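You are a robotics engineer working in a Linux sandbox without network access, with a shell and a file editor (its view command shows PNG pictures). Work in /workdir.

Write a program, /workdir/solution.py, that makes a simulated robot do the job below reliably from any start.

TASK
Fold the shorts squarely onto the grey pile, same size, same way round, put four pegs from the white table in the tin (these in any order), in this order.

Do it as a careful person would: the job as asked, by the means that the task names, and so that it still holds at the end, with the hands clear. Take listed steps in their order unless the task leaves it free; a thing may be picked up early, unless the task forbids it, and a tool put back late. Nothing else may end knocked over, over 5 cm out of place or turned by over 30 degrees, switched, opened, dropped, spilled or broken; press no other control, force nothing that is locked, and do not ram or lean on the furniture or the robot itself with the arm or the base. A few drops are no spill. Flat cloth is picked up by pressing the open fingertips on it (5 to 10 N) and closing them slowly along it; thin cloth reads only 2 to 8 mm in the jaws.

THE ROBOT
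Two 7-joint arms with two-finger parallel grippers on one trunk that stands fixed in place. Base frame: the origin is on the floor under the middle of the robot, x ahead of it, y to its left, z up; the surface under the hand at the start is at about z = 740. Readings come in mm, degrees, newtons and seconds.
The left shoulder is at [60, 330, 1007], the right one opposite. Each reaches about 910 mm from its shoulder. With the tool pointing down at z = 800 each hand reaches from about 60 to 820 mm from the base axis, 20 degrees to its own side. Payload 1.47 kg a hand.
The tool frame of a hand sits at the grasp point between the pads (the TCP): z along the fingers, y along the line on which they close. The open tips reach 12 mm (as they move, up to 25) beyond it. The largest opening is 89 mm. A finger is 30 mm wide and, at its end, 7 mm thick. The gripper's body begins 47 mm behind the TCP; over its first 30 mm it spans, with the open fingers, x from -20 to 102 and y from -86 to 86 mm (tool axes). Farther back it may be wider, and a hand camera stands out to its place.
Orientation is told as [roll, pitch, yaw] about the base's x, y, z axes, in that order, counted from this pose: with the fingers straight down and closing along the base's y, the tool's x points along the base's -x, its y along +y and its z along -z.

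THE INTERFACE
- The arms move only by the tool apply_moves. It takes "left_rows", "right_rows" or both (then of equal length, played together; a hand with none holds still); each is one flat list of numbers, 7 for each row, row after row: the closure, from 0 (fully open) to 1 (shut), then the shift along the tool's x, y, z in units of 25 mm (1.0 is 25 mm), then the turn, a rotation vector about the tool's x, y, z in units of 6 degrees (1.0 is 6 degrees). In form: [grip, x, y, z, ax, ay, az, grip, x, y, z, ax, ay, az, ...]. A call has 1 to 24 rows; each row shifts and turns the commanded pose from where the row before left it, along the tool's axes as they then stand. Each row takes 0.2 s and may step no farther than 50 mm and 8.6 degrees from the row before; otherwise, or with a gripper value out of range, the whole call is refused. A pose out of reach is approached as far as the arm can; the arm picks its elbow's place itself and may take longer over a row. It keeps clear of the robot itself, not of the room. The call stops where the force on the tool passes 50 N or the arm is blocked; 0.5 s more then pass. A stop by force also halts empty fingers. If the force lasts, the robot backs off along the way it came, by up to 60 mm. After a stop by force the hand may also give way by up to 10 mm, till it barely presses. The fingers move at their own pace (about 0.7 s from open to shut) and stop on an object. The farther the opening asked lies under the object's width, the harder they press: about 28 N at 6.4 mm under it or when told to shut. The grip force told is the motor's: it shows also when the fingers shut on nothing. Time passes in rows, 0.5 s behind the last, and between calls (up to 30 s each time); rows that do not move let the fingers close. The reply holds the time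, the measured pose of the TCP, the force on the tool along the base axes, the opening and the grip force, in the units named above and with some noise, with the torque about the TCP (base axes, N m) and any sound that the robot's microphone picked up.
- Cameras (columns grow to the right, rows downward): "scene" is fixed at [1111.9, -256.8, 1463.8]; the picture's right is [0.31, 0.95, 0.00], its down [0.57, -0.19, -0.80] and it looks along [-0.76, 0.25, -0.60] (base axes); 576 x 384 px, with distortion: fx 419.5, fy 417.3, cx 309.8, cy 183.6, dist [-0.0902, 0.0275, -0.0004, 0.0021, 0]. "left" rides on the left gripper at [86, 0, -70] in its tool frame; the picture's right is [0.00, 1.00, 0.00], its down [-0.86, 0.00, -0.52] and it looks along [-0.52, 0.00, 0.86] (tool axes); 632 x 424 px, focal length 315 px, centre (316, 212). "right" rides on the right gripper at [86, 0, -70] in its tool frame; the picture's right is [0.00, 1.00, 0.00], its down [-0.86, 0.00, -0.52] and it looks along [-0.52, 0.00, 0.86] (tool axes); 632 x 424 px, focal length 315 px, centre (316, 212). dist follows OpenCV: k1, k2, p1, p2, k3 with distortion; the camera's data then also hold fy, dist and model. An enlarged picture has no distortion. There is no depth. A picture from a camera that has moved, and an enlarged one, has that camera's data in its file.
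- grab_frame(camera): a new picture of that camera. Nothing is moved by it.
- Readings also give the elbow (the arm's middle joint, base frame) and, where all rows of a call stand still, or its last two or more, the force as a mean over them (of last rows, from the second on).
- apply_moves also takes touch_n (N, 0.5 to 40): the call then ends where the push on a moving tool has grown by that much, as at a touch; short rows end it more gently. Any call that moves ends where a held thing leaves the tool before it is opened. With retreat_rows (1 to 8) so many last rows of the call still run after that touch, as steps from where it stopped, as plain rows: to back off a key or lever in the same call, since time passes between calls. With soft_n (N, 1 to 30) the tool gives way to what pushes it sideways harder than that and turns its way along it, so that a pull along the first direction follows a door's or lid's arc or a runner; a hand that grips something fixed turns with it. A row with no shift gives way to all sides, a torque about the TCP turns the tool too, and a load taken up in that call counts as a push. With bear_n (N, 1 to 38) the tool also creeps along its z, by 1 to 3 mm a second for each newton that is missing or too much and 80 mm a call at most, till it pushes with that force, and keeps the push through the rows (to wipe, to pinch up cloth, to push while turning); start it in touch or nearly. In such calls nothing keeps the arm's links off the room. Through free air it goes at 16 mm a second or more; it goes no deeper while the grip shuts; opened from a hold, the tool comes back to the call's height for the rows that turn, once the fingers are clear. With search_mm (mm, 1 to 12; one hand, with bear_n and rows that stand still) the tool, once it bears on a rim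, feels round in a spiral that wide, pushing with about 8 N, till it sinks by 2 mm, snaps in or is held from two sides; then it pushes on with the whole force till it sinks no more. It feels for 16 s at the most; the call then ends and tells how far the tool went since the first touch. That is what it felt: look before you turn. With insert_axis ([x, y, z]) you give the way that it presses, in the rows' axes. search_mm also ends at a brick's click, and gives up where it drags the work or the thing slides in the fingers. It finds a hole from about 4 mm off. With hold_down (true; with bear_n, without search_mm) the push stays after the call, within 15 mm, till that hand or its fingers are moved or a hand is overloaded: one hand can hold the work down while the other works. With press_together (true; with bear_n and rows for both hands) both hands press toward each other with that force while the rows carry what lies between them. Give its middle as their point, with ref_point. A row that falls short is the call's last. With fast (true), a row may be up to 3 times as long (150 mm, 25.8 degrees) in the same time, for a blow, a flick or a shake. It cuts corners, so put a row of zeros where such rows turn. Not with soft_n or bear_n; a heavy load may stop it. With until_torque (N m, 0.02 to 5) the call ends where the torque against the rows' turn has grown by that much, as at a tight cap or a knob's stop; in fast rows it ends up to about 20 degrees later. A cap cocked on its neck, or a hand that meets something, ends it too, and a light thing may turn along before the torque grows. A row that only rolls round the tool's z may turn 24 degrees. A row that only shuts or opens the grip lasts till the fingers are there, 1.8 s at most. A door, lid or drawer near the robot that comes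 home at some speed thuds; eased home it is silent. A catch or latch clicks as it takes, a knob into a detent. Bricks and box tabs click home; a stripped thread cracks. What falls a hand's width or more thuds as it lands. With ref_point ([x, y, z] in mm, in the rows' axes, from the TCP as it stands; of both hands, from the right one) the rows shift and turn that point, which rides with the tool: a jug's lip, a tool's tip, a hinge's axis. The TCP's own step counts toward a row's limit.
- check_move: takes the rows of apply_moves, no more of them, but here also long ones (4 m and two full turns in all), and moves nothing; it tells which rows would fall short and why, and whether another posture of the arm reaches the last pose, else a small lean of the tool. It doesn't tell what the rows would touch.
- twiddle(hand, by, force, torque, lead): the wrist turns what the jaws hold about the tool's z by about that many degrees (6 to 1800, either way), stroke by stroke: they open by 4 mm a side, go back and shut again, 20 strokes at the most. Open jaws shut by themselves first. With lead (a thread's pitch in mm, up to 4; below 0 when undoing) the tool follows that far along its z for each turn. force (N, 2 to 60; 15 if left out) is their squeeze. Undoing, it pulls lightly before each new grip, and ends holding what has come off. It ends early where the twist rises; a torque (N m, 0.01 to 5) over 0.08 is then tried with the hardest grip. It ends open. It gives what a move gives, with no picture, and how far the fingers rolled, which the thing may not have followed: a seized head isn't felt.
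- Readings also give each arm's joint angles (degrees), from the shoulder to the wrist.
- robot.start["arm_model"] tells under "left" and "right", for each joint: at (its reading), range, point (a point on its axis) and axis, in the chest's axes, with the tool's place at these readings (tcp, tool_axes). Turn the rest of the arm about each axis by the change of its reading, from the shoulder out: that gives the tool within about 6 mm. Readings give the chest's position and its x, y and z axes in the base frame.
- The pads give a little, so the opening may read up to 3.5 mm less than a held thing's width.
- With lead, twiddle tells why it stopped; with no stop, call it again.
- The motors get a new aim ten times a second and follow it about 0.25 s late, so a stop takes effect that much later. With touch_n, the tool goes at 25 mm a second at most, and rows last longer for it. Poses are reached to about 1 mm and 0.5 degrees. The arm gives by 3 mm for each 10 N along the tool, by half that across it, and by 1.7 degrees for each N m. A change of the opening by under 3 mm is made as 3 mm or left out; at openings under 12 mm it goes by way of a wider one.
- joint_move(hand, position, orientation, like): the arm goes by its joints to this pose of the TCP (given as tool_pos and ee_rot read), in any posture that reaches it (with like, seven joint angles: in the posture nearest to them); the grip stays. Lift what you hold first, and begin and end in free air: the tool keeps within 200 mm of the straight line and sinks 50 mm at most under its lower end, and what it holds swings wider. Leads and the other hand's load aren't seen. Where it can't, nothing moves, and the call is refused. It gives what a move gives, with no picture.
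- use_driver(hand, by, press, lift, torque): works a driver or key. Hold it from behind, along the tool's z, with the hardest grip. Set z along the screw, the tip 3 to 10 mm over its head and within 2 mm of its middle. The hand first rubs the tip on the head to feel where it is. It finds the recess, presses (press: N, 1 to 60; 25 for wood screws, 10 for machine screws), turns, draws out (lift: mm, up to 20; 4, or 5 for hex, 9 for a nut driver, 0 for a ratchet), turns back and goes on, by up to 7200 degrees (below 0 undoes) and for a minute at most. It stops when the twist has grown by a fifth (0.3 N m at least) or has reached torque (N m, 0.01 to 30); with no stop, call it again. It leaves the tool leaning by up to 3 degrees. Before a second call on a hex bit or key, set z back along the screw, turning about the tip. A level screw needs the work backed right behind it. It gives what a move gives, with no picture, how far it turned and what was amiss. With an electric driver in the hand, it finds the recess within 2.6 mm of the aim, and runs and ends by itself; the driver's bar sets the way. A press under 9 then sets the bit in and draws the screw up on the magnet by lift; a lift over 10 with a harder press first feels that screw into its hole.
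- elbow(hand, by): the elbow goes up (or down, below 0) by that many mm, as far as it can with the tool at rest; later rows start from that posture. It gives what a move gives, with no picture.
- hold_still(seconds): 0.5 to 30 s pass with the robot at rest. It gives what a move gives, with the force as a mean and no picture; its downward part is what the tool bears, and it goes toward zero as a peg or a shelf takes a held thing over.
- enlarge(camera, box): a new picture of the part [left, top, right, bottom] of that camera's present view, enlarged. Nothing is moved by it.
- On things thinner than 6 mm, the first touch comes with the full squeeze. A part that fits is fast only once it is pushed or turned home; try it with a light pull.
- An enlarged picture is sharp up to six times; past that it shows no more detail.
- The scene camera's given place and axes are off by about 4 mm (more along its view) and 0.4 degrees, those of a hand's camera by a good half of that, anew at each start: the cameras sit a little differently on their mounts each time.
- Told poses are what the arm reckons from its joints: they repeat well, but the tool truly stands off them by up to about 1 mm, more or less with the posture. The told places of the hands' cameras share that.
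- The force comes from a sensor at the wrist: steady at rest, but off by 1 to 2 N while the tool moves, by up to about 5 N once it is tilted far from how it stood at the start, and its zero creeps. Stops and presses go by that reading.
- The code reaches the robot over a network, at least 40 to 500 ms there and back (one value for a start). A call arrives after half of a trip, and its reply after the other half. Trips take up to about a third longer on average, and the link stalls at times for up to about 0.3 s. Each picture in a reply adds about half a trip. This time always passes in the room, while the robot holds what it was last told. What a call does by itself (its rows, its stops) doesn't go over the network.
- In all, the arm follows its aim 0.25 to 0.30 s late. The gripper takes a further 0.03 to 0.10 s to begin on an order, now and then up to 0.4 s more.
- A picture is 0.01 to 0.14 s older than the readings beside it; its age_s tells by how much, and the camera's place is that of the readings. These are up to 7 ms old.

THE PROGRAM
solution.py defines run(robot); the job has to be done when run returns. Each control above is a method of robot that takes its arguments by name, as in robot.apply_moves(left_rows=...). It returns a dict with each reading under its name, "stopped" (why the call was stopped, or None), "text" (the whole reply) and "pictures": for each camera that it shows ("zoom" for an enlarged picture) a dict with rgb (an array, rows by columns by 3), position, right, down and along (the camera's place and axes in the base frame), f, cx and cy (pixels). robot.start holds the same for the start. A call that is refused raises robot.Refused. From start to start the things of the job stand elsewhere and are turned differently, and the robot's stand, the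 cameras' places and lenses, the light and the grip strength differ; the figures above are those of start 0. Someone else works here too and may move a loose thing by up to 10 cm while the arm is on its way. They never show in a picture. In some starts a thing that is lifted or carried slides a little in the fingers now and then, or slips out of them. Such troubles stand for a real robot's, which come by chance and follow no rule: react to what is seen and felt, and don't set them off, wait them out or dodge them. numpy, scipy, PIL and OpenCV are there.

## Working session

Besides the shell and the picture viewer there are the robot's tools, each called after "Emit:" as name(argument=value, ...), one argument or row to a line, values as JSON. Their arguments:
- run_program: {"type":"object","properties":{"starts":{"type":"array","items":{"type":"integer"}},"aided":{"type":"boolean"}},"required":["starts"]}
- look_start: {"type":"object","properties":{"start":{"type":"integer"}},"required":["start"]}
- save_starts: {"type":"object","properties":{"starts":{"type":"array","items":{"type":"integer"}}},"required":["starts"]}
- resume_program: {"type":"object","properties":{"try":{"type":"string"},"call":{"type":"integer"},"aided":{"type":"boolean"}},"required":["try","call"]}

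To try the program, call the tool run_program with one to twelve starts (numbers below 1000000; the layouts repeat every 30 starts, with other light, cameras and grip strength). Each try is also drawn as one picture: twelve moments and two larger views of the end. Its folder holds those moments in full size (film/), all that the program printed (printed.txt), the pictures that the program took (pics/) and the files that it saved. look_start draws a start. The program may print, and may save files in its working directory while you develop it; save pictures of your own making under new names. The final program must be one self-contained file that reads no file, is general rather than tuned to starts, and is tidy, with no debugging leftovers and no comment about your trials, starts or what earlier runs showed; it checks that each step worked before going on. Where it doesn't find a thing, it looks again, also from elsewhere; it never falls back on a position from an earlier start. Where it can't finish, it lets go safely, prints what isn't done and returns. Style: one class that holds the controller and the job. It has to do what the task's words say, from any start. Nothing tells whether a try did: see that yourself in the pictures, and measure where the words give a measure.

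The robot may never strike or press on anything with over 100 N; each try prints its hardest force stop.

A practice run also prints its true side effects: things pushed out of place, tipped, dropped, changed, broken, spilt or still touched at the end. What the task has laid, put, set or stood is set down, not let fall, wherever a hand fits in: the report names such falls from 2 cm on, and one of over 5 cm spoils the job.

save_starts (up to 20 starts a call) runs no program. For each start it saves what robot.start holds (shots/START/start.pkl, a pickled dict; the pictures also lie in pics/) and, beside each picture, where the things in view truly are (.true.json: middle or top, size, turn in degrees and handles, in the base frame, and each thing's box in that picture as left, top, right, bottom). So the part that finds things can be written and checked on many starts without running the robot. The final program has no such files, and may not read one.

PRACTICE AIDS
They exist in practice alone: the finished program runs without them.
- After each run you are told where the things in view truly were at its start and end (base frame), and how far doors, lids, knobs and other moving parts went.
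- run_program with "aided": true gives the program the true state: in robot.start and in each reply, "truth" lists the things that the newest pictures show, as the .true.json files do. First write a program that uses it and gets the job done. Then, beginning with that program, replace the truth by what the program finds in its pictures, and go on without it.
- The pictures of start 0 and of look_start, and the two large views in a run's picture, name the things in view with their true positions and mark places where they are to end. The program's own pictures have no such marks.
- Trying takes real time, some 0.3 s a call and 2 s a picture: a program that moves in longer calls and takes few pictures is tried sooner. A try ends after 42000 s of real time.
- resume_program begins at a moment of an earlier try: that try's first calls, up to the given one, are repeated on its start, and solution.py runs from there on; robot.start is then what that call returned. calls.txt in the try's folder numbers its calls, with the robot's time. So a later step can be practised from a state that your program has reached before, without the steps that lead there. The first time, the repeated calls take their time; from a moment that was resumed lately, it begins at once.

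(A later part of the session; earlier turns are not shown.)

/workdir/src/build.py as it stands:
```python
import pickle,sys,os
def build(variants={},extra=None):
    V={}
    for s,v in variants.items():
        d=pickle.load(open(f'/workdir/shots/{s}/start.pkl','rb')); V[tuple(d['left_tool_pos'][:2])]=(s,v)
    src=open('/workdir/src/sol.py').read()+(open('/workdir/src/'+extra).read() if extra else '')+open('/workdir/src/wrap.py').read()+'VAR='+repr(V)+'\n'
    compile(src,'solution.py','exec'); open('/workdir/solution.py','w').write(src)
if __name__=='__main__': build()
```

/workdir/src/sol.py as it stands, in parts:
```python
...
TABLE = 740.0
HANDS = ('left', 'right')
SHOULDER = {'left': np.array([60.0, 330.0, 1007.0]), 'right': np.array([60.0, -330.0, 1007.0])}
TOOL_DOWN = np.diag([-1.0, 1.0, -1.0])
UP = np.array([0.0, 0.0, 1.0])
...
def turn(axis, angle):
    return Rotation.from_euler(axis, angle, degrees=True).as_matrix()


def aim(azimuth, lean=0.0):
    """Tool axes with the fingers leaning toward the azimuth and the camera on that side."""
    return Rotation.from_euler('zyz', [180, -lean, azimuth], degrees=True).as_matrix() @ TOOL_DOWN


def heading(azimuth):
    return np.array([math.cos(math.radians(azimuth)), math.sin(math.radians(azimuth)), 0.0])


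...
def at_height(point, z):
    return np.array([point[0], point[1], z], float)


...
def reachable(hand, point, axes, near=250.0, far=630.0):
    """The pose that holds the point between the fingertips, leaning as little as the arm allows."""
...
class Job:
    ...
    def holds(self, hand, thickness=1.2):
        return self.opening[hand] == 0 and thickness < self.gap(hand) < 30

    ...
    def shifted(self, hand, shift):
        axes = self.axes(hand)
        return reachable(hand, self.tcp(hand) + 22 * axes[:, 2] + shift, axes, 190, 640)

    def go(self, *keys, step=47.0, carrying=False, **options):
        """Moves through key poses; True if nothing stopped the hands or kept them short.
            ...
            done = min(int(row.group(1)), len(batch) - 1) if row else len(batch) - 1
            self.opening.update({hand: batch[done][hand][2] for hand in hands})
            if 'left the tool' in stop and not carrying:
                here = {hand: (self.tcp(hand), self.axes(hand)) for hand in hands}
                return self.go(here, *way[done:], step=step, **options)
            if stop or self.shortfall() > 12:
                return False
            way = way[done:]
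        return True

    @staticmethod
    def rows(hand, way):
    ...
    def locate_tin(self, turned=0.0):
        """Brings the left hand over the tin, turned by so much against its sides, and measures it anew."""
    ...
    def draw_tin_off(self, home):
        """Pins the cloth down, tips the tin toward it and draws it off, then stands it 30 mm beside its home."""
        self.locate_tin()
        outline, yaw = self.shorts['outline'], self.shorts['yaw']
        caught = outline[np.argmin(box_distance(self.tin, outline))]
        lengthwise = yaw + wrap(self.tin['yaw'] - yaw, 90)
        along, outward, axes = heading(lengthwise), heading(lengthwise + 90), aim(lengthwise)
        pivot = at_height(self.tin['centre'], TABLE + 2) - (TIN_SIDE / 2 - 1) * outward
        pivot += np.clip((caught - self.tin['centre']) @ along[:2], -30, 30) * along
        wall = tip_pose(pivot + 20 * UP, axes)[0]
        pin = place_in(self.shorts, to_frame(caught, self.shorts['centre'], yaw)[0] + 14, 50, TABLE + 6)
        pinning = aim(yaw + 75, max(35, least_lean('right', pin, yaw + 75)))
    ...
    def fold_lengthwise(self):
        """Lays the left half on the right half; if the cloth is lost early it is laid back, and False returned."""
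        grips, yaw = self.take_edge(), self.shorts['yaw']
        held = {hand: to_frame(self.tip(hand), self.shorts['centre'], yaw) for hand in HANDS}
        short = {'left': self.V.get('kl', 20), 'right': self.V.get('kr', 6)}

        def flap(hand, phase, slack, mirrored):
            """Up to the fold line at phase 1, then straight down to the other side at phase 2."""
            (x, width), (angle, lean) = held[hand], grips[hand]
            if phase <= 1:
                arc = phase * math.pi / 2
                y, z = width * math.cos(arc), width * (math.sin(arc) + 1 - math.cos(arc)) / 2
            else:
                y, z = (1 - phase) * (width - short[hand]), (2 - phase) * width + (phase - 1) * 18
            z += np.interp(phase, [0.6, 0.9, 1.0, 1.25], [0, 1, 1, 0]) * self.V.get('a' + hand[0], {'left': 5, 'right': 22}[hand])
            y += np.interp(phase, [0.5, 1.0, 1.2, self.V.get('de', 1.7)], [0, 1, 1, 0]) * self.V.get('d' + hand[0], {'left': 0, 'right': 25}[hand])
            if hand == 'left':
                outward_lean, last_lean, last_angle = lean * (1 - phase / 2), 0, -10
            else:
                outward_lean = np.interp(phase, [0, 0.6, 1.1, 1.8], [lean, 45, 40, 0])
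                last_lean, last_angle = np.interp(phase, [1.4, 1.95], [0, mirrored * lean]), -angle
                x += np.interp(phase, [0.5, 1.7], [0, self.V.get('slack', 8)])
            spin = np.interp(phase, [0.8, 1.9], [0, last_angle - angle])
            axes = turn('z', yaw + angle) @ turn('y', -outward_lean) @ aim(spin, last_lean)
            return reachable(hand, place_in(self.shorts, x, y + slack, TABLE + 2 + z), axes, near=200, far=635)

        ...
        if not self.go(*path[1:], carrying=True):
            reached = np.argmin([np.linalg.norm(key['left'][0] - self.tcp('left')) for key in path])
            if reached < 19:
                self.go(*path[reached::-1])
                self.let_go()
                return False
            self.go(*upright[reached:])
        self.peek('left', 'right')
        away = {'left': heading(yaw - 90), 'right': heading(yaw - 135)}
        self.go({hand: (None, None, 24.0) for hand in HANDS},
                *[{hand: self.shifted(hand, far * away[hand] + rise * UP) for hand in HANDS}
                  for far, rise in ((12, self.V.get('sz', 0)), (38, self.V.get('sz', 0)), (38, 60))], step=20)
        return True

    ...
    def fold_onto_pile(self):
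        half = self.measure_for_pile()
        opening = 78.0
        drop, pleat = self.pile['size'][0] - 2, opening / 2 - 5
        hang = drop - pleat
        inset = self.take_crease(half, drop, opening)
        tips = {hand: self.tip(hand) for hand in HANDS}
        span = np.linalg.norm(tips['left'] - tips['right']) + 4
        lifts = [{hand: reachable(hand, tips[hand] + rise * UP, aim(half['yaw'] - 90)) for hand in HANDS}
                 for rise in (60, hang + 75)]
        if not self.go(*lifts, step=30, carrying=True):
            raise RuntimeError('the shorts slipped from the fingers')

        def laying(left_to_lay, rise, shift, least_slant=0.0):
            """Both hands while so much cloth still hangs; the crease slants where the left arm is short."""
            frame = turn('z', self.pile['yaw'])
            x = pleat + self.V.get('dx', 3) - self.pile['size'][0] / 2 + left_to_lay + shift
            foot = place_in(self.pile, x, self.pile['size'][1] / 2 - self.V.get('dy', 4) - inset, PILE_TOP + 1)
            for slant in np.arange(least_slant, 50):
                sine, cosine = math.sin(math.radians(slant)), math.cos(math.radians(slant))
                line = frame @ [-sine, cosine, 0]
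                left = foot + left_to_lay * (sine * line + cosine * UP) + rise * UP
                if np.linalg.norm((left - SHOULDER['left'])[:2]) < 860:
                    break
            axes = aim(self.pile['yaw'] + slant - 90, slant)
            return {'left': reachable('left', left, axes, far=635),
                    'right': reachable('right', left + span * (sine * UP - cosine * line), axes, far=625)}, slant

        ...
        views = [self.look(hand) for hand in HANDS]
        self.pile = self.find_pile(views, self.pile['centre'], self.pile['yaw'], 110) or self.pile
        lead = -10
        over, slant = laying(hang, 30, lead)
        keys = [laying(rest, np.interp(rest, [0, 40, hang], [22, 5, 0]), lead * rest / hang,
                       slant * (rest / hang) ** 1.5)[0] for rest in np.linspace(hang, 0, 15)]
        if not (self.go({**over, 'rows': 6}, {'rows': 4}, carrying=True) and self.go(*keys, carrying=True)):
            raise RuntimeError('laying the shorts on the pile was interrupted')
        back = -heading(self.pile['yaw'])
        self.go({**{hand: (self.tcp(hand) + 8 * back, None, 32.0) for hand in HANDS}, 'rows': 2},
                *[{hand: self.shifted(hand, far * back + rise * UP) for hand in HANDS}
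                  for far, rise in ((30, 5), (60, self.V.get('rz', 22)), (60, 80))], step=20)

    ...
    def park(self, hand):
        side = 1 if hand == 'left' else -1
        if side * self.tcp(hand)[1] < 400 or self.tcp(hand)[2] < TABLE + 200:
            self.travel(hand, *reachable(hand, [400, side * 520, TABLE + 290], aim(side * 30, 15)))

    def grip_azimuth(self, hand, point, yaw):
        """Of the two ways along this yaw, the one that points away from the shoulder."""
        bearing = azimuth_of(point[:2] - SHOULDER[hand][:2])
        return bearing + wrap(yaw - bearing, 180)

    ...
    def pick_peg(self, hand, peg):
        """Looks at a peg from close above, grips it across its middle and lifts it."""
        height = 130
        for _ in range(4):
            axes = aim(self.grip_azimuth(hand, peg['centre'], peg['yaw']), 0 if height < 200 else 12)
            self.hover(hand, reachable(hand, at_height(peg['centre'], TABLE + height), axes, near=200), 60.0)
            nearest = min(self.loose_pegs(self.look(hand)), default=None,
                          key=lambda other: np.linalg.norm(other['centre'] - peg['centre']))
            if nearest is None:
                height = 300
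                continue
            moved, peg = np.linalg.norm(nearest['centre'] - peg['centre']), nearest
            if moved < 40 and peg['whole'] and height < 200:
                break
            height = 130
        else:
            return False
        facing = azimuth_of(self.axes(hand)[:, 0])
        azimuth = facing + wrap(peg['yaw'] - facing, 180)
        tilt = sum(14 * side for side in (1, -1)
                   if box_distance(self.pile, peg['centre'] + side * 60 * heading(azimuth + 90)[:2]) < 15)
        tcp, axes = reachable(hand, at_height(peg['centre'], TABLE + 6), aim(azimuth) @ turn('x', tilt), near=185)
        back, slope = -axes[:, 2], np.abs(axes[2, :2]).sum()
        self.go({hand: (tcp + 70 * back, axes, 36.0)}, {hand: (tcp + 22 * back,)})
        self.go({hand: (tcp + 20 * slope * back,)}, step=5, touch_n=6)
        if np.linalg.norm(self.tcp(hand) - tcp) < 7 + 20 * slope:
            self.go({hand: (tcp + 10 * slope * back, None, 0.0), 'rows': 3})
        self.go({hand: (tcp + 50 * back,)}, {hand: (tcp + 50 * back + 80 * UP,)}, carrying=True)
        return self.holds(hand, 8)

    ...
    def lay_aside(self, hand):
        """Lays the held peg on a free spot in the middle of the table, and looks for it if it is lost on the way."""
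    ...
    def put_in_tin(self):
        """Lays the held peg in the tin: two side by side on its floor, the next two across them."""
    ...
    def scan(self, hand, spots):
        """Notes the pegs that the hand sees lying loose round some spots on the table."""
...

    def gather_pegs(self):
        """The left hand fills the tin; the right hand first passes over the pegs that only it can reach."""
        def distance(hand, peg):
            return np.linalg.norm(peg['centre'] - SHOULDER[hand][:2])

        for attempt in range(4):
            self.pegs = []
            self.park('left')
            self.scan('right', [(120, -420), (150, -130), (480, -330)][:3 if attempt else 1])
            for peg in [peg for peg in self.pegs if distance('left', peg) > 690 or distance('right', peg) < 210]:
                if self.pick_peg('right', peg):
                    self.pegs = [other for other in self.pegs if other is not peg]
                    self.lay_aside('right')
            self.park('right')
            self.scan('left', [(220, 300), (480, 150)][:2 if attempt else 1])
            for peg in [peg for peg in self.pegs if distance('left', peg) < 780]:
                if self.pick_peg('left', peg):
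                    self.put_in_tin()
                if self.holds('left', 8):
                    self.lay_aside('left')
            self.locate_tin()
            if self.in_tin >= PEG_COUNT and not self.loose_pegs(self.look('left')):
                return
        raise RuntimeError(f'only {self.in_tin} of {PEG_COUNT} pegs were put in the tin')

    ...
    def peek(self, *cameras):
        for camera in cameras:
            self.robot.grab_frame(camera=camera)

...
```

```bash
cd /workdir; for d in runs/017* runs/015_start{0,9,11,14,17,24,123}; do echo ${d#runs/} $(grep "= measure_for_pile" $d/log.txt | cut -d, -f3-) $(grep "= take_crease" $d/log.txt) $(grep "= misfit" $d/log.txt); done; python - <<'E'
s=open('src/sol.py').read()
s=s.replace("(2 - phase) * width + (phase - 1) * 18","(2 - phase) * width + (phase - 1) * last_height[hand]")
s=s.replace("""        short = {'left': self.V.get('kl', 20), 'right': self.V.get('kr', 6)}
""","""        short = {'left': self.V.get('kl', 20), 'right': self.V.get('kr', 6)}
        last_height = {'left': self.V.get('hl', 21), 'right': self.V.get('hr', 28)}
""")
s=s.replace("self.V.get('slack', 8)","self.V.get('slack', 10)")
old=s[s.index("        away = {'left': heading(yaw - 90)"):s.index("        return True\n\n    # ---------------------------------------------------------------- second")]
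s=s.replace(old,"""        away = {'left': heading(yaw - 90) * self.V.get('wl', 1), 'right': heading(yaw - 135) * self.V.get('wr', 1)}
        self.go({hand: (None, None, 24.0) for hand in HANDS},
                *[{hand: self.shifted(hand, far * away[hand] + rise * UP) for hand in HANDS}
                  for far, rise in self.V.get('sw', ((12, 0), (32, 6), (32, 60)))], step=20)
""")
s=s.replace("""        lifts = [{hand: reachable(hand, tips[hand] + rise * UP, aim(half['yaw'] - 90)) for hand in HANDS}
                 for rise in (60, hang + 75)]""","""        clear = 40 * heading(half['yaw'] + 90)
        lifts = [{hand: reachable(hand, tips[hand] + clear + rise * UP, aim(half['yaw'] - 90)) for hand in HANDS}
                 for rise in (25, hang + 75)]""")
s=s.replace("""        back = -heading(self.pile['yaw'])
""","""        self.peek('left')
        back = -heading(self.pile['yaw'])
""")
s=s.replace("((30, 5), (60, self.V.get('rz', 22)), (60, 80))","self.V.get('rel', ((15, 12), (45, 35), (45, 80)))")
s=s.replace("self.V.get('dy', 4)","self.V.get('dy', 7)")

# pegs: hand by roll
s=s.replace("""            axes = aim(self.grip_azimuth(hand, peg['centre'], peg['yaw']), 0 if height < 200 else 12)
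""","""            axes = aim(self.grip_azimuth(hand, peg['centre'], peg['yaw']), max(lean, 12 * (height > 200)))
""")
s=s.replace("""        height = 130
        for _ in range(4):
""","""        height, lean = 130, 30 * (np.linalg.norm(peg['centre'] - SHOULDER[OTHER[hand]][:2]) < 200)
        for _ in range(4):
""")
s=s.replace("aim(azimuth) @ turn('x', tilt), near=185)","aim(azimuth, lean) @ turn('x', tilt), near=185)")
s=s.replace("SHOULDER = {","OTHER = {'left': 'right', 'right': 'left'}\nSHOULDER = {")
a=s.index("    def gather_pegs"); b=s.index("            self.locate_tin()\n            if self.in_tin >=")
s=s[:a]+'''    def awkwardness(self, hand, peg):
        """How far the hand has to lean to grip a peg; leaning sideways, a finger tends to ride over it."""
        if np.linalg.norm(peg['centre'] - SHOULDER[hand][:2]) > 780:
            return math.inf
        upright = aim(self.grip_azimuth(hand, peg['centre'], peg['yaw']))
        axes = reachable(hand, at_height(peg['centre'], TABLE + 6), upright, near=185)[1]
        return np.degrees(np.arcsin(np.abs(axes[2, :2]))) @ [0.4, 1]

    def gather_pegs(self):
        """The left hand fills the tin; the right hand first passes over the pegs that suit it better."""
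        for attempt in range(4):
            self.pegs = []
            self.scan('left', [(220, 300), (480, 150)][:2 if attempt else 1])
            self.park('left')
            self.scan('right', [(120, -420), (150, -130), (480, -330)][:3 if attempt else 1])
            bias = 4 - 4 * attempt
            for peg in [p for p in self.pegs if self.awkwardness('right', p) + bias < self.awkwardness('left', p)]:
                if self.pick_peg('right', peg):
                    self.pegs = [other for other in self.pegs if other is not peg]
                    self.lay_aside('right')
            self.park('right')
            for peg in [peg for peg in self.pegs if self.awkwardness('left', peg) < 20]:
                if self.pick_peg('left', peg):
                    self.put_in_tin()
                if self.holds('left', 8):
                    self.lay_aside('left')
'''+s[b:]
s=s.replace("bias = 4 - 4 * attempt","bias = 1 if attempt else 4")
open('src/sol.py','w').write(s)
E
cat > tmp/b.py <<'E'
import sys; sys.path.insert(0,'/workdir/src')
from build import build
B=dict(wr=0.3,rel=((20,8),(50,30),(50,80)))
V={20:dict(),27:dict(),33:dict(),92:dict(),8:dict(),23:dict(),
22:dict(B),14:dict(B),62:dict(B),24:dict(B),17:dict(B),21:dict(B)}
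build(V); print(list(V))
E
python tmp/b.py; python src/fake.py 8 14 20 23 24 27| tail -18
```

```text
017_start123 'yaw': 2.2, 'size': [486.7, 314.3]} = take_crease 25.0 = misfit [-1.9, -7.2, 8.3, -2.5]
017_start14 'yaw': 0.0, 'size': [482.0, 318.0]} = take_crease 25.0 = misfit [1.2, -7.5, 2.1, 1.9]
017_start2 'yaw': -0.1, 'size': [477.4, 314.9]} = take_crease 25.0 = misfit [1.9, -4.5, 7.4, 1.3]
017_start20 'yaw': 4.6, 'size': [501.1, 286.9]} = take_crease 25.0 = misfit [16.8, -27.9, -14.7, 4.8]
017_start22 'yaw': 5.3, 'size': [495.8, 295.1]} = take_crease 25.0 = misfit [3.5, -19.6, 10.8, 0.9]
017_start27 'yaw': 1.6, 'size': [503.5, 309.2]} = take_crease 25.0 = misfit [17.4, -3.8, 7.1, 3.6]
017_start29 'yaw': 1.1, 'size': [482.3, 315.0]} = take_crease 25.0 = misfit [5.1, -7.2, 1.0, 3.6]
017_start33 'yaw': 5.2, 'size': [495.4, 282.0]} = take_crease 25.0 = misfit [2.0, -20.2, 9.7, -1.9]
017_start4 'yaw': 4.0, 'size': [482.4, 309.7]} = take_crease 25.0 = misfit [-3.6, -9.0, 15.7, 1.6]
017_start62 'yaw': 2.1, 'size': [490.5, 315.0]} = take_crease 25.0 = misfit [-1.2, -16.0, 3.2, 2.9]
017_start92 'yaw': 1.2, 'size': [486.7, 302.4]} = take_crease 25.0 = misfit [19.5, -8.1, -11.3, 1.2]
017_start93 'yaw': 1.0, 'size': [480.9, 317.1]} = take_crease 25.0 = misfit [-2.9, -10.3, 3.7, -2.4]
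015_start0 'yaw': 1.9, 'size': [484.0, 325.8]} = take_crease 25.0 = misfit [-1.4, -12.6, 9.7, 4.1]
015_start9 'yaw': 2.2, 'size': [485.4, 324.0]} = take_crease 25.0 = misfit [1.2, 0.6, 10.5, -3.5]
015_start11 'yaw': -1.7, 'size': [485.7, 330.8]} = take_crease 25.0 = misfit [-3.1, 5.2, 9.4, -1.8]
015_start14 'yaw': 2.4, 'size': [487.5, 312.6]} = take_crease 25.0 = misfit [1.0, -4.2, -1.7, 1.8]
015_start17 'yaw': -1.8, 'size': [485.7, 315.5]} = take_crease 25.0 = misfit [4.8, -15.4, 0.1, 4.3]
015_start24 'yaw': 3.1, 'size': [501.8, 313.9]} = take_crease 25.0 = misfit [5.1, -9.5, -3.4, -1.1]
015_start123 'yaw': -0.2, 'size': [481.9, 328.9]} = take_crease 25.0 = misfit [4.8, -0.8, -1.0, -4.8]
[20, 27, 33, 92, 8, 23, 22, 14, 62, 24, 17, 21]
misfit [-1. -5.  2.  0.]
== 8 [275.  70.] t=245 in tin 4
misfit [-1. -4.  1. -0.]
== 14 [225.  70.] t=224 in tin 4
[105] gather_pegs>pick_peg>hover JM t=182.2  !!reach clear: -11 fl up
[106] gather_pegs>pick_peg>hover t=183.1  !!reach clear: -11 fl up
[108] gather_pegs>pick_peg t=184.6  !!reach clear: -30 fl base
[109] gather_pegs>pick_peg t=185.9  !!reach clear: -28 fl base
[110] gather_pegs>pick_peg t=187.2  !!reach clear: -27 fl base
[111] gather_pegs>pick_peg t=188.5  !!reach clear: -27 fl up
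misfit [-1. -5.  3.  0.]
== 20 [225. 120.] t=224 in tin 4
misfit [-1. -7.  2.  2.]
== 23 [275. -30.] t=264 in tin 4
misfit [-1. -5.  2. -0.]
== 24 [225. 170.] t=169 in tin 4
misfit [-2. -6.  3.  2.]
== 27 [225. 170.] t=168 in tin 4
```

```bash
cd /workdir; grep -n "gather_pegs" tmp/fake20.txt | cut -c1-200 | sed -n 1,62p | grep -v "set_down\|pic "; grep -n "def clear" -A28 src/fake.py dev/clear.py | head -60
```

```text
71:[56] gather_pegs>scan JM t=103.0  | l [427,390,1063] f=[0,0,0] gap=89.0 q=[-4,-31,4,130,-17,69,62]
72:[57] gather_pegs>scan t=103.9  | l [427,390,1063] f=[0,0,0] gap=89.0 q=[-4,-31,4,130,-17,69,62]
76:[59] gather_pegs>park JM t=107.4  | l [391,515,1024] f=[0,0,0] gap=89.0 q=[-29,-31,0,136,0,60,1]
77:[60] gather_pegs>scan JM t=110.9  | r [311,-304,1063] f=[0,0,0] gap=89.0 q=[6,-65,0,149,0,74,0]
78:[61] gather_pegs>scan t=111.8  | r [311,-304,1063] f=[0,0,0] gap=89.0 q=[6,-65,0,149,0,74,0]
82:[63] gather_pegs>pick_peg>hover JM t=115.3  | r [197,308,861] f=[0,0,0] gap=89.0 q=[79,24,-2,112,-3,15,6]
83:[64] gather_pegs>pick_peg>hover t=116.2  | r [197,308,861] f=[0,0,0] gap=60.0 q=[79,24,-2,112,-3,15,6]
87:[66] gather_pegs>pick_peg t=117.7  | r [195,297,756] f=[0,0,0] gap=36.0 q=[81,35,-3,115,-4,0,8]
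88:[67] gather_pegs>pick_peg t=119.0  | r [196,303,746] f=[0,0,0] gap=36.0 q=[81,37,-3,113,-4,0,8]
89:[68] gather_pegs>pick_peg t=120.3  | r [197,306,742] f=[0,0,0] gap=18 q=[80,38,-3,112,-4,0,8]
90:[69] gather_pegs>pick_peg t=121.6  | r [191,284,861] f=[0,0,0] gap=18 q=[80,20,-3,118,-4,12,7]
92:[70] gather_pegs>lay_aside JM t=125.1  | r [336,48,847] f=[0,0,0] gap=18 q=[54,7,0,126,0,48,54]
99:[76] gather_pegs>park JM t=134.9  | r [391,-515,1024] f=[0,0,0] gap=29.999999999999993 q=[-29,-31,0,136,0,60,1]
100:[77] gather_pegs>pick_peg>hover JM t=138.4  | l [296,515,867] f=[0,0,0] gap=89.0 q=[-70,-33,32,156,21,55,-94]
101:[78] gather_pegs>pick_peg>hover t=139.3  | l [296,515,867] f=[0,0,0] gap=60.0 q=[-70,-33,32,156,21,55,-94]
105:[80] gather_pegs>pick_peg t=140.8  | l [296,515,765] f=[0,0,0] gap=36.0 q=[-75,-14,41,163,19,29,-90]
106:[81] gather_pegs>pick_peg t=142.5  | l [296,515,743] f=[0,0,0] gap=36.0 q=[-78,-7,43,163,13,22,-86]
107:[82] gather_pegs>pick_peg t=143.8  | l [296,515,743] f=[0,0,0] gap=18 q=[-78,-7,43,163,13,22,-86]
108:[83] gather_pegs>pick_peg t=145.3  | l [296,515,873] f=[0,0,0] gap=18 q=[-72,-34,33,155,22,56,-95]
110:[84] gather_pegs>put_in_tin>locate_tin JM t=148.8  | l [425,507,923] f=[0,0,0] gap=18 q=[-27,-23,-2,149,17,36,-42]
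119:[91] gather_pegs>pick_peg>hover JM t=160.4  | l [234,-331,861] f=[0,0,0] gap=29.999999999999993 q=[63,32,11,95,26,33,-61]
120:[92] gather_pegs>pick_peg>hover t=161.3  | l [234,-331,861] f=[0,0,0] gap=60.0 q=[63,32,11,95,26,33,-61]
124:[94] gather_pegs>pick_peg t=162.8  | l [237,-320,756] f=[0,0,0] gap=36.0 q=[60,42,14,98,31,21,-70]
125:[95] gather_pegs>pick_peg t=164.1  | l [235,-326,746] f=[0,0,0] gap=36.0 q=[61,44,14,97,31,20,-70]
126:[96] gather_pegs>pick_peg t=165.4  | l [234,-328,742] f=[0,0,0] gap=18 q=[61,45,14,96,31,20,-70]
127:[97] gather_pegs>pick_peg t=166.7  | l [243,-307,861] f=[0,0,0] gap=18 q=[60,29,11,100,28,32,-64]
129:[98] gather_pegs>put_in_tin>locate_tin JM t=170.2  | l [425,507,923] f=[0,0,0] gap=18 q=[-27,-23,-2,149,17,36,-42]
138:[105] gather_pegs>pick_peg>hover JM t=181.8  | l [283,-221,867] f=[0,0,0] gap=29.999999999999993 q=[68,28,0,92,0,60,62]
139:[106] gather_pegs>pick_peg>hover t=182.7  | l [283,-221,867] f=[0,0,0] gap=60.0 q=[68,28,0,92,0,60,62]
143:[108] gather_pegs>pick_peg t=184.2  | l [283,-221,765] f=[0,0,0] gap=36.0 q=[68,36,0,97,0,47,62]
144:[109] gather_pegs>pick_peg t=185.9  | l [283,-221,743] f=[0,0,0] gap=36.0 q=[68,38,0,97,0,45,62]
145:[110] gather_pegs>pick_peg t=187.2  | l [283,-221,743] f=[0,0,0] gap=18 q=[68,38,0,97,0,45,62]
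146:[111] gather_pegs>pick_peg t=188.7  | l [283,-221,873] f=[0,0,0] gap=18 q=[68,27,0,92,0,61,62]
148:[112] gather_pegs>put_in_tin>locate_tin JM t=192.2  | l [460,472,923] f=[0,0,0] gap=18 q=[-10,-10,0,133,-26,56,95]
```

```bash
cd /workdir; grep -n "base" src/fake.py dev/clear.py dev/kin.py | head; grep -n "'fl'\|\"fl\"\|'up'" src/fake.py dev/*.py | head
```

```text
src/fake.py:9:import base as B
dev/clear.py:13:    return {'base':(S-[0,0,267],S),'up':(S,U),'up2':(U,E),'el':(E,F),'fore':(F,Wr),'wr':(Wr,J),'fl':(J,fl),'hand':(fl,gb),'cam':(x+R@[30,0,-100],cam),'fing':(gb,x)}
dev/clear.py:13:    return {'base':(S-[0,0,267],S),'up':(S,U),'up2':(U,E),'el':(E,F),'fore':(F,Wr),'wr':(Wr,J),'fl':(J,fl),'hand':(fl,gb),'cam':(x+R@[30,0,-100],cam),'fing':(gb,x)}
dev/e3.py:24:    b.go(*[{h:arc(h,t) for h in A} for t in np.radians(np.arange(7.5,91,7.5))], tag='up'); print(b.last['text'])
dev/e5.py:43:    b.go(*[{h:arc(h,t) for h in P} for t in np.radians(np.arange(6,91,6))],step=48,turn=8.4, tag='up')
dev/e6.py:29:    if m=='up': b.go(mv(d=[0,-40,110]),tag='up'); pull([0,0.3,1],30,10,9)
dev/e6.py:30:    if m=='away': b.go(mv(d=[0,-25,80]),mv(Q=rx(-35)),tag='up'); pull([0,0.5,1],30,10,9)
dev/e6.py:72:    b.go(*[{h:arc(h,t) for h in P} for t in np.linspace(0,1,13)[1:]],step=48,turn=8.4, tag='up')
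```

Emit:
run_program(
  starts=[20,27,33,92,8,23,22,14,62,24,17,21],
  aided=true,
)

```text
start 20: the program ran to its end; ended at 276 s after 175 calls; force stops 0; side effects: none; picture: runs/018_start20/film.png
truly, at the start (base frame, mm): blue shorts middle [463.0, 120.0, 742.0], its own corners (two of the hem, then the upper outer ends) [[225.0, 438.0, 745.0], [225.0, -198.0, 745.0], [705.0, -78.0, 746.0], [704.0, 315.0, 750.0]], the middle of its top edge [705.0, 120.0, 742.0], 100% lying open; peg middle [283.0, -221.0, 748.0], turned -6.0 degrees; peg tin top [460.0, 477.0, 744.0], turned -90.0 degrees; peg middle [230.0, -339.0, 748.0], turned 68.0 degrees; peg middle [296.0, 515.0, 748.0], turned 141.0 degrees; peg middle [200.0, 317.0, 748.0], turned 75.0 degrees; tin middle [460.0, 477.0, 763.0], turned -90.0 degrees; folded grey shorts middle [492.0, -350.0, 764.0], turned -87.0 degrees; folded grey shorts middle [497.0, -344.0, 748.0], turned -90.0 degrees
truly, at the end (base frame, mm): blue shorts middle [475.0, -337.0, 782.0], its own corners (two of the hem, then the upper outer ends) [[548.0, -507.0, 782.0], [590.0, -489.0, 757.0], [617.0, -399.0, 775.0], [617.0, -387.0, 792.0]], the middle of its top edge [610.0, -203.0, 783.0], 30% lying open; peg middle [440.0, 509.0, 768.0], turned 90.0 degrees; peg tin top [461.0, 510.0, 744.0], turned -90.0 degrees; peg middle [460.0, 532.0, 752.0], turned 180.0 degrees; peg middle [478.0, 509.0, 768.0], turned -90.0 degrees; peg middle [463.0, 493.0, 752.0], turned 0.0 degrees; tin middle [461.0, 510.0, 762.0], turned -90.0 degrees; folded grey shorts middle [492.0, -350.0, 764.0], turned -87.0 degrees; folded grey shorts middle [497.0, -344.0, 748.0], turned -90.0 degrees
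truly, parts that move: kitchen scale tare button slides from 0 (shut) to 2 (open) mm: -0 at the start, -0 to -0 on the way, -0 at the end
misfit [ 2. -3. -9.  3.]

start 27: the program ran to its end; ended at 175 s after 100 calls; force stops 0; side effects: none; picture: runs/018_start27/film.png
truly, at the start (base frame, mm): blue shorts middle [463.0, 170.0, 742.0], its own corners (two of the hem, then the upper outer ends) [[225.0, 488.0, 743.0], [226.0, -148.0, 744.0], [705.0, -29.0, 745.0], [704.0, 366.0, 749.0]], the middle of its top edge [705.0, 170.0, 742.0], 100% lying open; peg middle [248.0, -421.0, 748.0], turned -104.0 degrees; peg tin top [534.0, 558.0, 744.0], turned 92.0 degrees; peg middle [229.0, -214.0, 748.0], turned 75.0 degrees; peg middle [371.0, 526.0, 748.0], turned 158.0 degrees; peg middle [236.0, 530.0, 748.0], turned 41.0 degrees; tin middle [534.0, 558.0, 762.0], turned 92.0 degrees; folded grey shorts middle [466.0, -296.0, 765.0], turned -89.0 degrees; folded grey shorts middle [472.0, -289.0, 749.0], turned -91.0 degrees
truly, at the end (base frame, mm): blue shorts middle [464.0, -271.0, 782.0], its own corners (two of the hem, then the upper outer ends) [[497.0, -424.0, 774.0], [557.0, -430.0, 762.0], [612.0, -332.0, 774.0], [604.0, -336.0, 794.0]], the middle of its top edge [615.0, -145.0, 791.0], 30% lying open; peg middle [535.0, 576.0, 752.0], turned 2.0 degrees; peg tin top [534.0, 558.0, 744.0], turned 92.0 degrees; peg middle [534.0, 538.0, 752.0], turned -179.0 degrees; peg middle [515.0, 561.0, 768.0], turned 92.0 degrees; peg middle [553.0, 556.0, 768.0], turned -89.0 degrees; tin middle [534.0, 558.0, 762.0], turned 92.0 degrees; folded grey shorts middle [478.0, -285.0, 764.0], turned -95.0 degrees; folded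 grey shorts middle [484.0, -280.0, 748.0], turned -98.0 degrees
truly, parts that move: kitchen scale tare button slides from 0 (shut) to 2 (open) mm: -0 at the start, -0 to -0 on the way, -0 at the end; kettle switch turns from 0 (shut) to 14 (open) degrees: -0 at the start, -0 to -0 on the way, -0 at the end
misfit [  4. -10.  -3.   4.]

start 33: the program ran to its end; ended at 212 s after 115 calls; force stops 0; side effects: none; picture: runs/018_start33/film.png
truly, at the start (base frame, mm): blue shorts middle [513.0, 120.0, 742.0], its own corners (two of the hem, then the upper outer ends) [[275.0, 438.0, 745.0], [275.0, -197.0, 746.0], [755.0, -79.0, 746.0], [754.0, 315.0, 750.0]], the middle of its top edge [755.0, 120.0, 742.0], 100% lying open; peg middle [318.0, -242.0, 748.0], turned 10.0 degrees; peg tin top [678.0, 527.0, 744.0], turned 179.0 degrees; peg middle [273.0, -476.0, 748.0], turned 142.0 degrees; peg middle [398.0, 469.0, 748.0], turned -155.0 degrees; peg middle [281.0, 513.0, 748.0], turned -78.0 degrees; tin middle [678.0, 527.0, 762.0], turned 179.0 degrees; folded grey shorts middle [516.0, -345.0, 765.0], turned -89.0 degrees; folded grey shorts middle [522.0, -339.0, 749.0], turned -91.0 degrees
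truly, at the end (base frame, mm): blue shorts middle [521.0, -316.0, 784.0], its own corners (two of the hem, then the upper outer ends) [[565.0, -408.0, 774.0], [610.0, -465.0, 758.0], [672.0, -379.0, 775.0], [636.0, -408.0, 804.0]], the middle of its top edge [679.0, -219.0, 795.0], 30% lying open; peg middle [699.0, 528.0, 768.0], turned -90.0 degrees; peg tin top [678.0, 527.0, 744.0], turned 179.0 degrees; peg middle [677.0, 545.0, 752.0], turned 179.0 degrees; peg middle [679.0, 507.0, 752.0], turned 180.0 degrees; peg middle [661.0, 530.0, 768.0], turned 90.0 degrees; tin middle [678.0, 527.0, 762.0], turned 179.0 degrees; folded grey shorts middle [528.0, -333.0, 764.0], turned -96.0 degrees; folded grey shorts middle [534.0, -328.0, 748.0], turned -98.0 degrees
truly, parts that move: kitchen scale tare button slides from 0 (shut) to 2 (open) mm: -0 at the start, -0 to -0 on the way, -0 at the end
misfit [  1. -26.   5.  -1.]

start 92: the program ran to its end; ended at 259 s after 142 calls; force stops 0; side effects: none; picture: runs/018_start92/film.png
truly, at the start (base frame, mm): blue shorts middle [513.0, 70.0, 742.0], its own corners (two of the hem, then the upper outer ends) [[275.0, 388.0, 745.0], [275.0, -248.0, 746.0], [755.0, -129.0, 746.0], [754.0, 265.0, 750.0]], the middle of its top edge [755.0, 70.0, 742.0], 100% lying open; peg middle [294.0, 421.0, 748.0], turned 174.0 degrees; peg tin top [583.0, 462.0, 744.0], turned -173.0 degrees; peg middle [314.0, -371.0, 748.0], turned -177.0 degrees; peg middle [302.0, -287.0, 748.0], turned -1.0 degrees; peg middle [454.0, 421.0, 748.0], turned 144.0 degrees; tin middle [583.0, 462.0, 762.0], turned -173.0 degrees; folded grey shorts middle [516.0, -395.0, 765.0], turned -89.0 degrees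; folded grey shorts middle [522.0, -389.0, 749.0], turned -91.0 degrees
truly, at the end (base frame, mm): blue shorts middle [516.0, -375.0, 783.0], its own corners (two of the hem, then the upper outer ends) [[544.0, -502.0, 773.0], [612.0, -522.0, 766.0], [659.0, -448.0, 774.0], [647.0, -464.0, 792.0]], the middle of its top edge [677.0, -271.0, 793.0], 29% lying open; peg middle [602.0, 466.0, 768.0], turned -83.0 degrees; peg tin top [583.0, 462.0, 744.0], turned -173.0 degrees; peg middle [580.0, 488.0, 752.0], turned -170.0 degrees; peg middle [585.0, 440.0, 752.0], turned -173.0 degrees; peg middle [565.0, 470.0, 768.0], turned 98.0 degrees; tin middle [583.0, 462.0, 762.0], turned -173.0 degrees; folded grey shorts middle [530.0, -386.0, 764.0], turned -95.0 degrees; folded grey shorts middle [536.0, -380.0, 748.0], turned -98.0 degrees
misfit [  2. -24.   9.  -2.]

start 8: the program ran to its end; ended at 289 s after 173 calls; force stops 0; side effects: none; picture: runs/018_start8/film.png
truly, at the start (base frame, mm): blue shorts middle [513.0, 70.0, 742.0], its own corners (two of the hem, then the upper outer ends) [[275.0, 388.0, 744.0], [275.0, -248.0, 745.0], [755.0, -129.0, 746.0], [754.0, 265.0, 750.0]], the middle of its top edge [755.0, 70.0, 742.0], 100% lying open; peg middle [324.0, -290.0, 748.0], turned -34.0 degrees; peg tin top [510.0, 427.0, 744.0], turned -90.0 degrees; peg middle [410.0, 436.0, 748.0], turned -74.0 degrees; peg middle [310.0, -358.0, 748.0], turned 179.0 degrees; peg middle [254.0, 323.0, 748.0], turned 78.0 degrees; tin middle [510.0, 427.0, 763.0], turned -90.0 degrees; folded grey shorts middle [529.0, -406.0, 764.0], turned -90.0 degrees; folded grey shorts middle [535.0, -400.0, 748.0], turned -92.0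 degrees
truly, at the end (base frame, mm): blue shorts middle [523.0, -409.0, 781.0], its own corners (two of the hem, then the upper outer ends) [[571.0, -577.0, 762.0], [591.0, -587.0, 743.0], [669.0, -468.0, 770.0], [669.0, -451.0, 799.0]], the middle of its top edge [663.0, -270.0, 779.0], 31% lying open; peg middle [497.0, 455.0, 768.0], turned 90.0 degrees; peg tin top [515.0, 455.0, 744.0], turned -90.0 degrees; peg middle [509.0, 475.0, 752.0], turned -180.0 degrees; peg middle [516.0, 437.0, 752.0], turned -180.0 degrees; peg middle [536.0, 457.0, 768.0], turned -90.0 degrees; tin middle [515.0, 455.0, 762.0], turned -90.0 degrees; folded grey shorts middle [529.0, -406.0, 764.0], turned -90.0 degrees; folded grey shorts middle [535.0, -400.0, 748.0], turned -92.0 degrees
misfit [  1.  16.   6. -11.]

start 23: the program ran to its end; ended at 303 s after 178 calls; force stops 0; side effects: none; picture: runs/018_start23/film.png
truly, at the start (base frame, mm): blue shorts middle [513.0, -30.0, 742.0], its own corners (two of the hem, then the upper outer ends) [[275.0, 288.0, 744.0], [276.0, -348.0, 744.0], [755.0, -229.0, 745.0], [754.0, 166.0, 750.0]], the middle of its top edge [755.0, -30.0, 742.0], 100% lying open; peg middle [313.0, -373.0, 748.0], turned -11.0 degrees; peg tin top [510.0, 327.0, 744.0], turned -90.0 degrees; peg middle [670.0, 290.0, 748.0], turned -60.0 degrees; peg middle [256.0, 232.0, 748.0], turned 89.0 degrees; peg middle [330.0, -449.0, 748.0], turned -158.0 degrees; tin middle [510.0, 327.0, 763.0], turned -90.0 degrees; folded grey shorts middle [537.0, -493.0, 764.0], turned -88.0 degrees; folded grey shorts middle [542.0, -486.0, 748.0], turned -90.0 degrees
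truly, at the end (base frame, mm): blue shorts middle [531.0, -492.0, 782.0], its own corners (two of the hem, then the upper outer ends) [[599.0, -637.0, 771.0], [624.0, -649.0, 759.0], [682.0, -560.0, 770.0], [678.0, -528.0, 798.0]], the middle of its top edge [672.0, -361.0, 775.0], 31% lying open; peg middle [513.0, 340.0, 752.0], turned -2.0 degrees; peg tin top [512.0, 358.0, 744.0], turned -92.0 degrees; peg middle [494.0, 359.0, 768.0], turned 86.0 degrees; peg middle [523.0, 358.0, 768.0], turned -92.0 degrees; peg middle [516.0, 379.0, 752.0], turned -3.0 degrees; tin middle [512.0, 358.0, 762.0], turned -92.0 degrees; folded grey shorts middle [537.0, -493.0, 764.0], turned -88.0 degrees; folded grey shorts middle [542.0, -486.0, 748.0], turned -90.0 degrees
misfit [-3. -3.  8. -3.]

start 22: the program ran to its end; ended at 201 s after 121 calls; force stops 0; side effects: none; picture: runs/018_start22/film.png
truly, at the start (base frame, mm): blue shorts middle [563.0, 170.0, 742.0], its own corners (two of the hem, then the upper outer ends) [[325.0, 488.0, 745.0], [325.0, -147.0, 745.0], [805.0, -28.0, 746.0], [804.0, 365.0, 750.0]], the middle of its top edge [805.0, 170.0, 742.0], 100% lying open; peg middle [386.0, 533.0, 748.0], turned -57.0 degrees; peg tin top [560.0, 527.0, 744.0], turned -90.0 degrees; peg middle [350.0, -189.0, 748.0], turned -11.0 degrees; peg middle [325.0, 580.0, 748.0], turned 84.0 degrees; peg middle [392.0, -308.0, 748.0], turned 152.0 degrees
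truly, at the end (base frame, mm): blue shorts middle [607.0, -290.0, 785.0], its own corners (two of the hem, then the upper outer ends) [[641.0, -398.0, 773.0], [702.0, -441.0, 767.0], [752.0, -352.0, 773.0], [749.0, -351.0, 799.0]], the middle of its top edge [751.0, -161.0, 786.0], 29% lying open; peg middle [563.0, 575.0, 752.0], turned 0.0 degrees; peg tin top [561.0, 555.0, 744.0], turned -90.0 degrees; peg middle [563.0, 537.0, 752.0], turned 0.0 degrees; peg middle [543.0, 556.0, 768.0], turned 90.0 degrees; peg middle [581.0, 557.0, 768.0], turned -90.0 degrees; tin middle [561.0, 555.0, 762.0], turned -90.0 degrees; folded grey shorts middle [618.0, -296.0, 764.0], turned -87.0 degrees; folded grey shorts middle [624.0, -289.0, 748.0], turned -90.0 degrees
misfit [ 3. -9.  6. -0.]

start 14: the program ran to its end; ended at 349 s after 207 calls; force stops 0; side effects: none; picture: runs/018_start14/film.png
truly, at the start (base frame, mm): blue shorts middle [463.0, 70.0, 742.0], its own corners (two of the hem, then the upper outer ends) [[225.0, 388.0, 745.0], [225.0, -248.0, 745.0], [705.0, -128.0, 746.0], [704.0, 265.0, 750.0]], the middle of its top edge [705.0, 70.0, 742.0], 100% lying open; peg middle [247.0, -280.0, 748.0], turned -13.0 degrees; peg tin top [460.0, 427.0, 744.0], turned -90.0 degrees; peg middle [211.0, 457.0, 748.0], turned 98.0 degrees; peg middle [239.0, -461.0, 748.0], turned 45.0 degrees; peg middle [293.0, 405.0, 748.0], turned -178.0 degrees; tin middle [460.0, 427.0, 763.0], turned -90.0 degrees
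truly, at the end (base frame, mm): blue shorts middle [468.0, -396.0, 782.0], its own corners (two of the hem, then the upper outer ends) [[523.0, -547.0, 774.0], [555.0, -553.0, 760.0], [621.0, -460.0, 773.0], [618.0, -448.0, 791.0]], the middle of its top edge [619.0, -262.0, 780.0], 31% lying open; peg middle [440.0, 457.0, 768.0], turned 91.0 degrees; peg tin top [461.0, 455.0, 744.0], turned -90.0 degrees; peg middle [460.0, 475.0, 752.0], turned 0.0 degrees; peg middle [460.0, 438.0, 752.0], turned -180.0 degrees; peg middle [242.0, -333.0, 748.0], turned -9.0 degrees; tin middle [461.0, 455.0, 762.0], turned -90.0 degrees; folded grey shorts middle [477.0, -402.0, 764.0], turned -88.0 degrees; folded grey shorts middle [482.0, -395.0, 748.0], turned -91.0 degrees
misfit [-0. -6. 12.  2.]
Not done: only 3 of 4 pegs were put in the tin

start 62: the program ran to its end; ended at 260 s after 143 calls; force stops 0; side effects: none; picture: runs/018_start62/film.png
truly, at the start (base frame, mm): blue shorts middle [513.0, 70.0, 742.0], its own corners (two of the hem, then the upper outer ends) [[275.0, 388.0, 745.0], [275.0, -247.0, 746.0], [755.0, -129.0, 746.0], [754.0, 265.0, 750.0]], the middle of its top edge [755.0, 70.0, 742.0], 100% lying open; peg middle [294.0, 421.0, 748.0], turned 174.0 degrees; peg tin top [583.0, 462.0, 744.0], turned -173.0 degrees; peg middle [314.0, -371.0, 748.0], turned -177.0 degrees; peg middle [302.0, -287.0, 748.0], turned -1.0 degrees; peg middle [454.0, 421.0, 748.0], turned 144.0 degrees; tin middle [583.0, 462.0, 762.0], turned -173.0 degrees
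truly, at the end (base frame, mm): blue shorts middle [522.0, -377.0, 781.0], its own corners (two of the hem, then the upper outer ends) [[568.0, -537.0, 769.0], [597.0, -561.0, 756.0], [660.0, -462.0, 775.0], [660.0, -430.0, 799.0]], the middle of its top edge [679.0, -264.0, 774.0], 32% lying open; peg middle [563.0, 461.0, 768.0], turned -83.0 degrees; peg tin top [583.0, 462.0, 744.0], turned -173.0 degrees; peg middle [581.0, 483.0, 752.0], turned -173.0 degrees; peg middle [586.0, 445.0, 752.0], turned -173.0 degrees; peg middle [601.0, 465.0, 768.0], turned 98.0 degrees; tin middle [583.0, 462.0, 762.0], turned -173.0 degrees; folded grey shorts middle [533.0, -381.0, 764.0], turned -97.0 degrees; folded grey shorts middle [539.0, -376.0, 748.0], turned -100.0 degrees
truly, parts that move: kitchen scale tare button slides from 0 (shut) to 2 (open) mm: -0 at the start, -0 to -0 on the way, -0 at the end; kettle switch turns from 0 (shut) to 14 (open) degrees: -0 at the start, -0 to -0 on the way, -0 at the end
misfit [-2.  0. -1.  0.]

start 24: the program ran to its end; ended at 280 s after 181 calls; force stops 0; side effects: none; picture: runs/018_start24/film.png
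truly, at the start (base frame, mm): blue shorts middle [463.0, 170.0, 742.0], its own corners (two of the hem, then the upper outer ends) [[225.0, 488.0, 744.0], [226.0, -148.0, 745.0], [705.0, -29.0, 745.0], [704.0, 366.0, 750.0]], the middle of its top edge [705.0, 170.0, 742.0], 100% lying open; peg middle [440.0, 560.0, 748.0], turned -97.0 degrees; peg tin top [563.0, 568.0, 744.0], turned -79.0 degrees; peg middle [258.0, -230.0, 748.0], turned -165.0 degrees; peg middle [363.0, 558.0, 748.0], turned -157.0 degrees; peg middle [207.0, -150.0, 748.0], turned -93.0 degrees; tin middle [563.0, 568.0, 762.0], turned -79.0 degrees
truly, at the end (base frame, mm): blue shorts middle [467.0, -274.0, 783.0], its own corners (two of the hem, then the upper outer ends) [[494.0, -402.0, 777.0], [572.0, -418.0, 749.0], [597.0, -371.0, 776.0], [592.0, -355.0, 798.0]], the middle of its top edge [627.0, -176.0, 782.0], 29% lying open; peg middle [556.0, 587.0, 752.0], turned -169.0 degrees; peg tin top [563.0, 569.0, 744.0], turned -79.0 degrees; peg middle [566.0, 551.0, 752.0], turned -169.0 degrees; peg middle [775.0, 527.0, 748.0], turned -21.0 degrees; peg middle [545.0, 564.0, 768.0], turned -79.0 degrees; tin middle [563.0, 569.0, 762.0], turned -79.0 degrees; folded grey shorts middle [478.0, -286.0, 764.0], turned -95.0 degrees; folded grey shorts middle [484.0, -280.0, 748.0], turned -97.0 degrees
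truly, parts that move: kitchen scale tare button slides from 0 (shut) to 2 (open) mm: -0 at the start, -0 to -0 on the way, -0 at the end
misfit [  4. -22.   4.   2.]
Not done: only 3 of 4 pegs were put in the tin

start 17: the program ran to its end; ended at 217 s after 128 calls; force stops 0; side effects: none; picture: runs/018_start17/film.png
truly, at the start (base frame, mm): blue shorts middle [563.0, -30.0, 742.0], its own corners (two of the hem, then the upper outer ends) [[325.0, 288.0, 744.0], [325.0, -348.0, 744.0], [805.0, -229.0, 745.0], [804.0, 166.0, 750.0]], the middle of its top edge [805.0, -30.0, 742.0], 100% lying open; peg middle [429.0, 335.0, 748.0], turned -72.0 degrees; peg tin top [549.0, 361.0, 744.0], turned -5.0 degrees; peg middle [346.0, 341.0, 748.0], turned -142.0 degrees; peg middle [344.0, -419.0, 748.0], turned -31.0 degrees; peg middle [354.0, -552.0, 748.0], turned 116.0 degrees; tin middle [549.0, 361.0, 762.0], turned -5.0 degrees
truly, at the end (base frame, mm): blue shorts middle [560.0, -484.0, 782.0], its own corners (two of the hem, then the upper outer ends) [[621.0, -630.0, 773.0], [655.0, -641.0, 768.0], [711.0, -555.0, 774.0], [705.0, -529.0, 800.0]], the middle of its top edge [707.0, -356.0, 779.0], 30% lying open; peg middle [530.0, 362.0, 768.0], turned 85.0 degrees; peg tin top [549.0, 361.0, 744.0], turned -5.0 degrees; peg middle [567.0, 356.0, 768.0], turned -95.0 degrees; peg middle [551.0, 380.0, 752.0], turned 176.0 degrees; peg middle [548.0, 342.0, 752.0], turned -5.0 degrees; tin middle [549.0, 361.0, 762.0], turned -5.0 degrees; folded grey shorts middle [574.0, -502.0, 764.0], turned -89.0 degrees; folded grey shorts middle [579.0, -495.0, 748.0], turned -92.0 degrees
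misfit [-1. -9.  8. -5.]

start 21: the program ran to its end; ended at 227 s after 135 calls; force stops 0; side effects: none; picture: runs/018_start21/film.png
truly, at the start (base frame, mm): blue shorts middle [563.0, 120.0, 742.0], its own corners (two of the hem, then the upper outer ends) [[325.0, 438.0, 745.0], [325.0, -197.0, 745.0], [805.0, -78.0, 746.0], [804.0, 315.0, 750.0]], the middle of its top edge [805.0, 120.0, 742.0], 100% lying open; peg middle [340.0, 475.0, 748.0], turned -171.0 degrees; peg tin top [560.0, 477.0, 744.0], turned -90.0 degrees; peg middle [344.0, -335.0, 748.0], turned 162.0 degrees; peg middle [447.0, 535.0, 748.0], turned 72.0 degrees; peg middle [374.0, -242.0, 748.0], turned -11.0 degrees; tin middle [560.0, 477.0, 763.0], turned -90.0 degrees; folded grey shorts middle [588.0, -355.0, 764.0], turned -87.0 degrees; folded grey shorts middle [593.0, -348.0, 748.0], turned -90.0 degrees
truly, at the end (base frame, mm): blue shorts middle [574.0, -337.0, 784.0], its own corners (two of the hem, then the upper outer ends) [[630.0, -489.0, 784.0], [656.0, -511.0, 767.0], [719.0, -400.0, 774.0], [720.0, -380.0, 797.0]], the middle of its top edge [714.0, -201.0, 776.0], 30% lying open; peg middle [577.0, 506.0, 768.0], turned -90.0 degrees; peg tin top [559.0, 507.0, 744.0], turned -90.0 degrees; peg middle [557.0, 525.0, 752.0], turned 180.0 degrees; peg middle [560.0, 488.0, 752.0], turned 0.0 degrees; peg middle [538.0, 507.0, 768.0], turned 90.0 degrees; tin middle [559.0, 507.0, 762.0], turned -90.0 degrees; folded grey shorts middle [588.0, -355.0, 764.0], turned -87.0 degrees; folded grey shorts middle [593.0, -348.0, 748.0], turned -90.0 degrees
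misfit [ 6.  0. -2.  6.]
```

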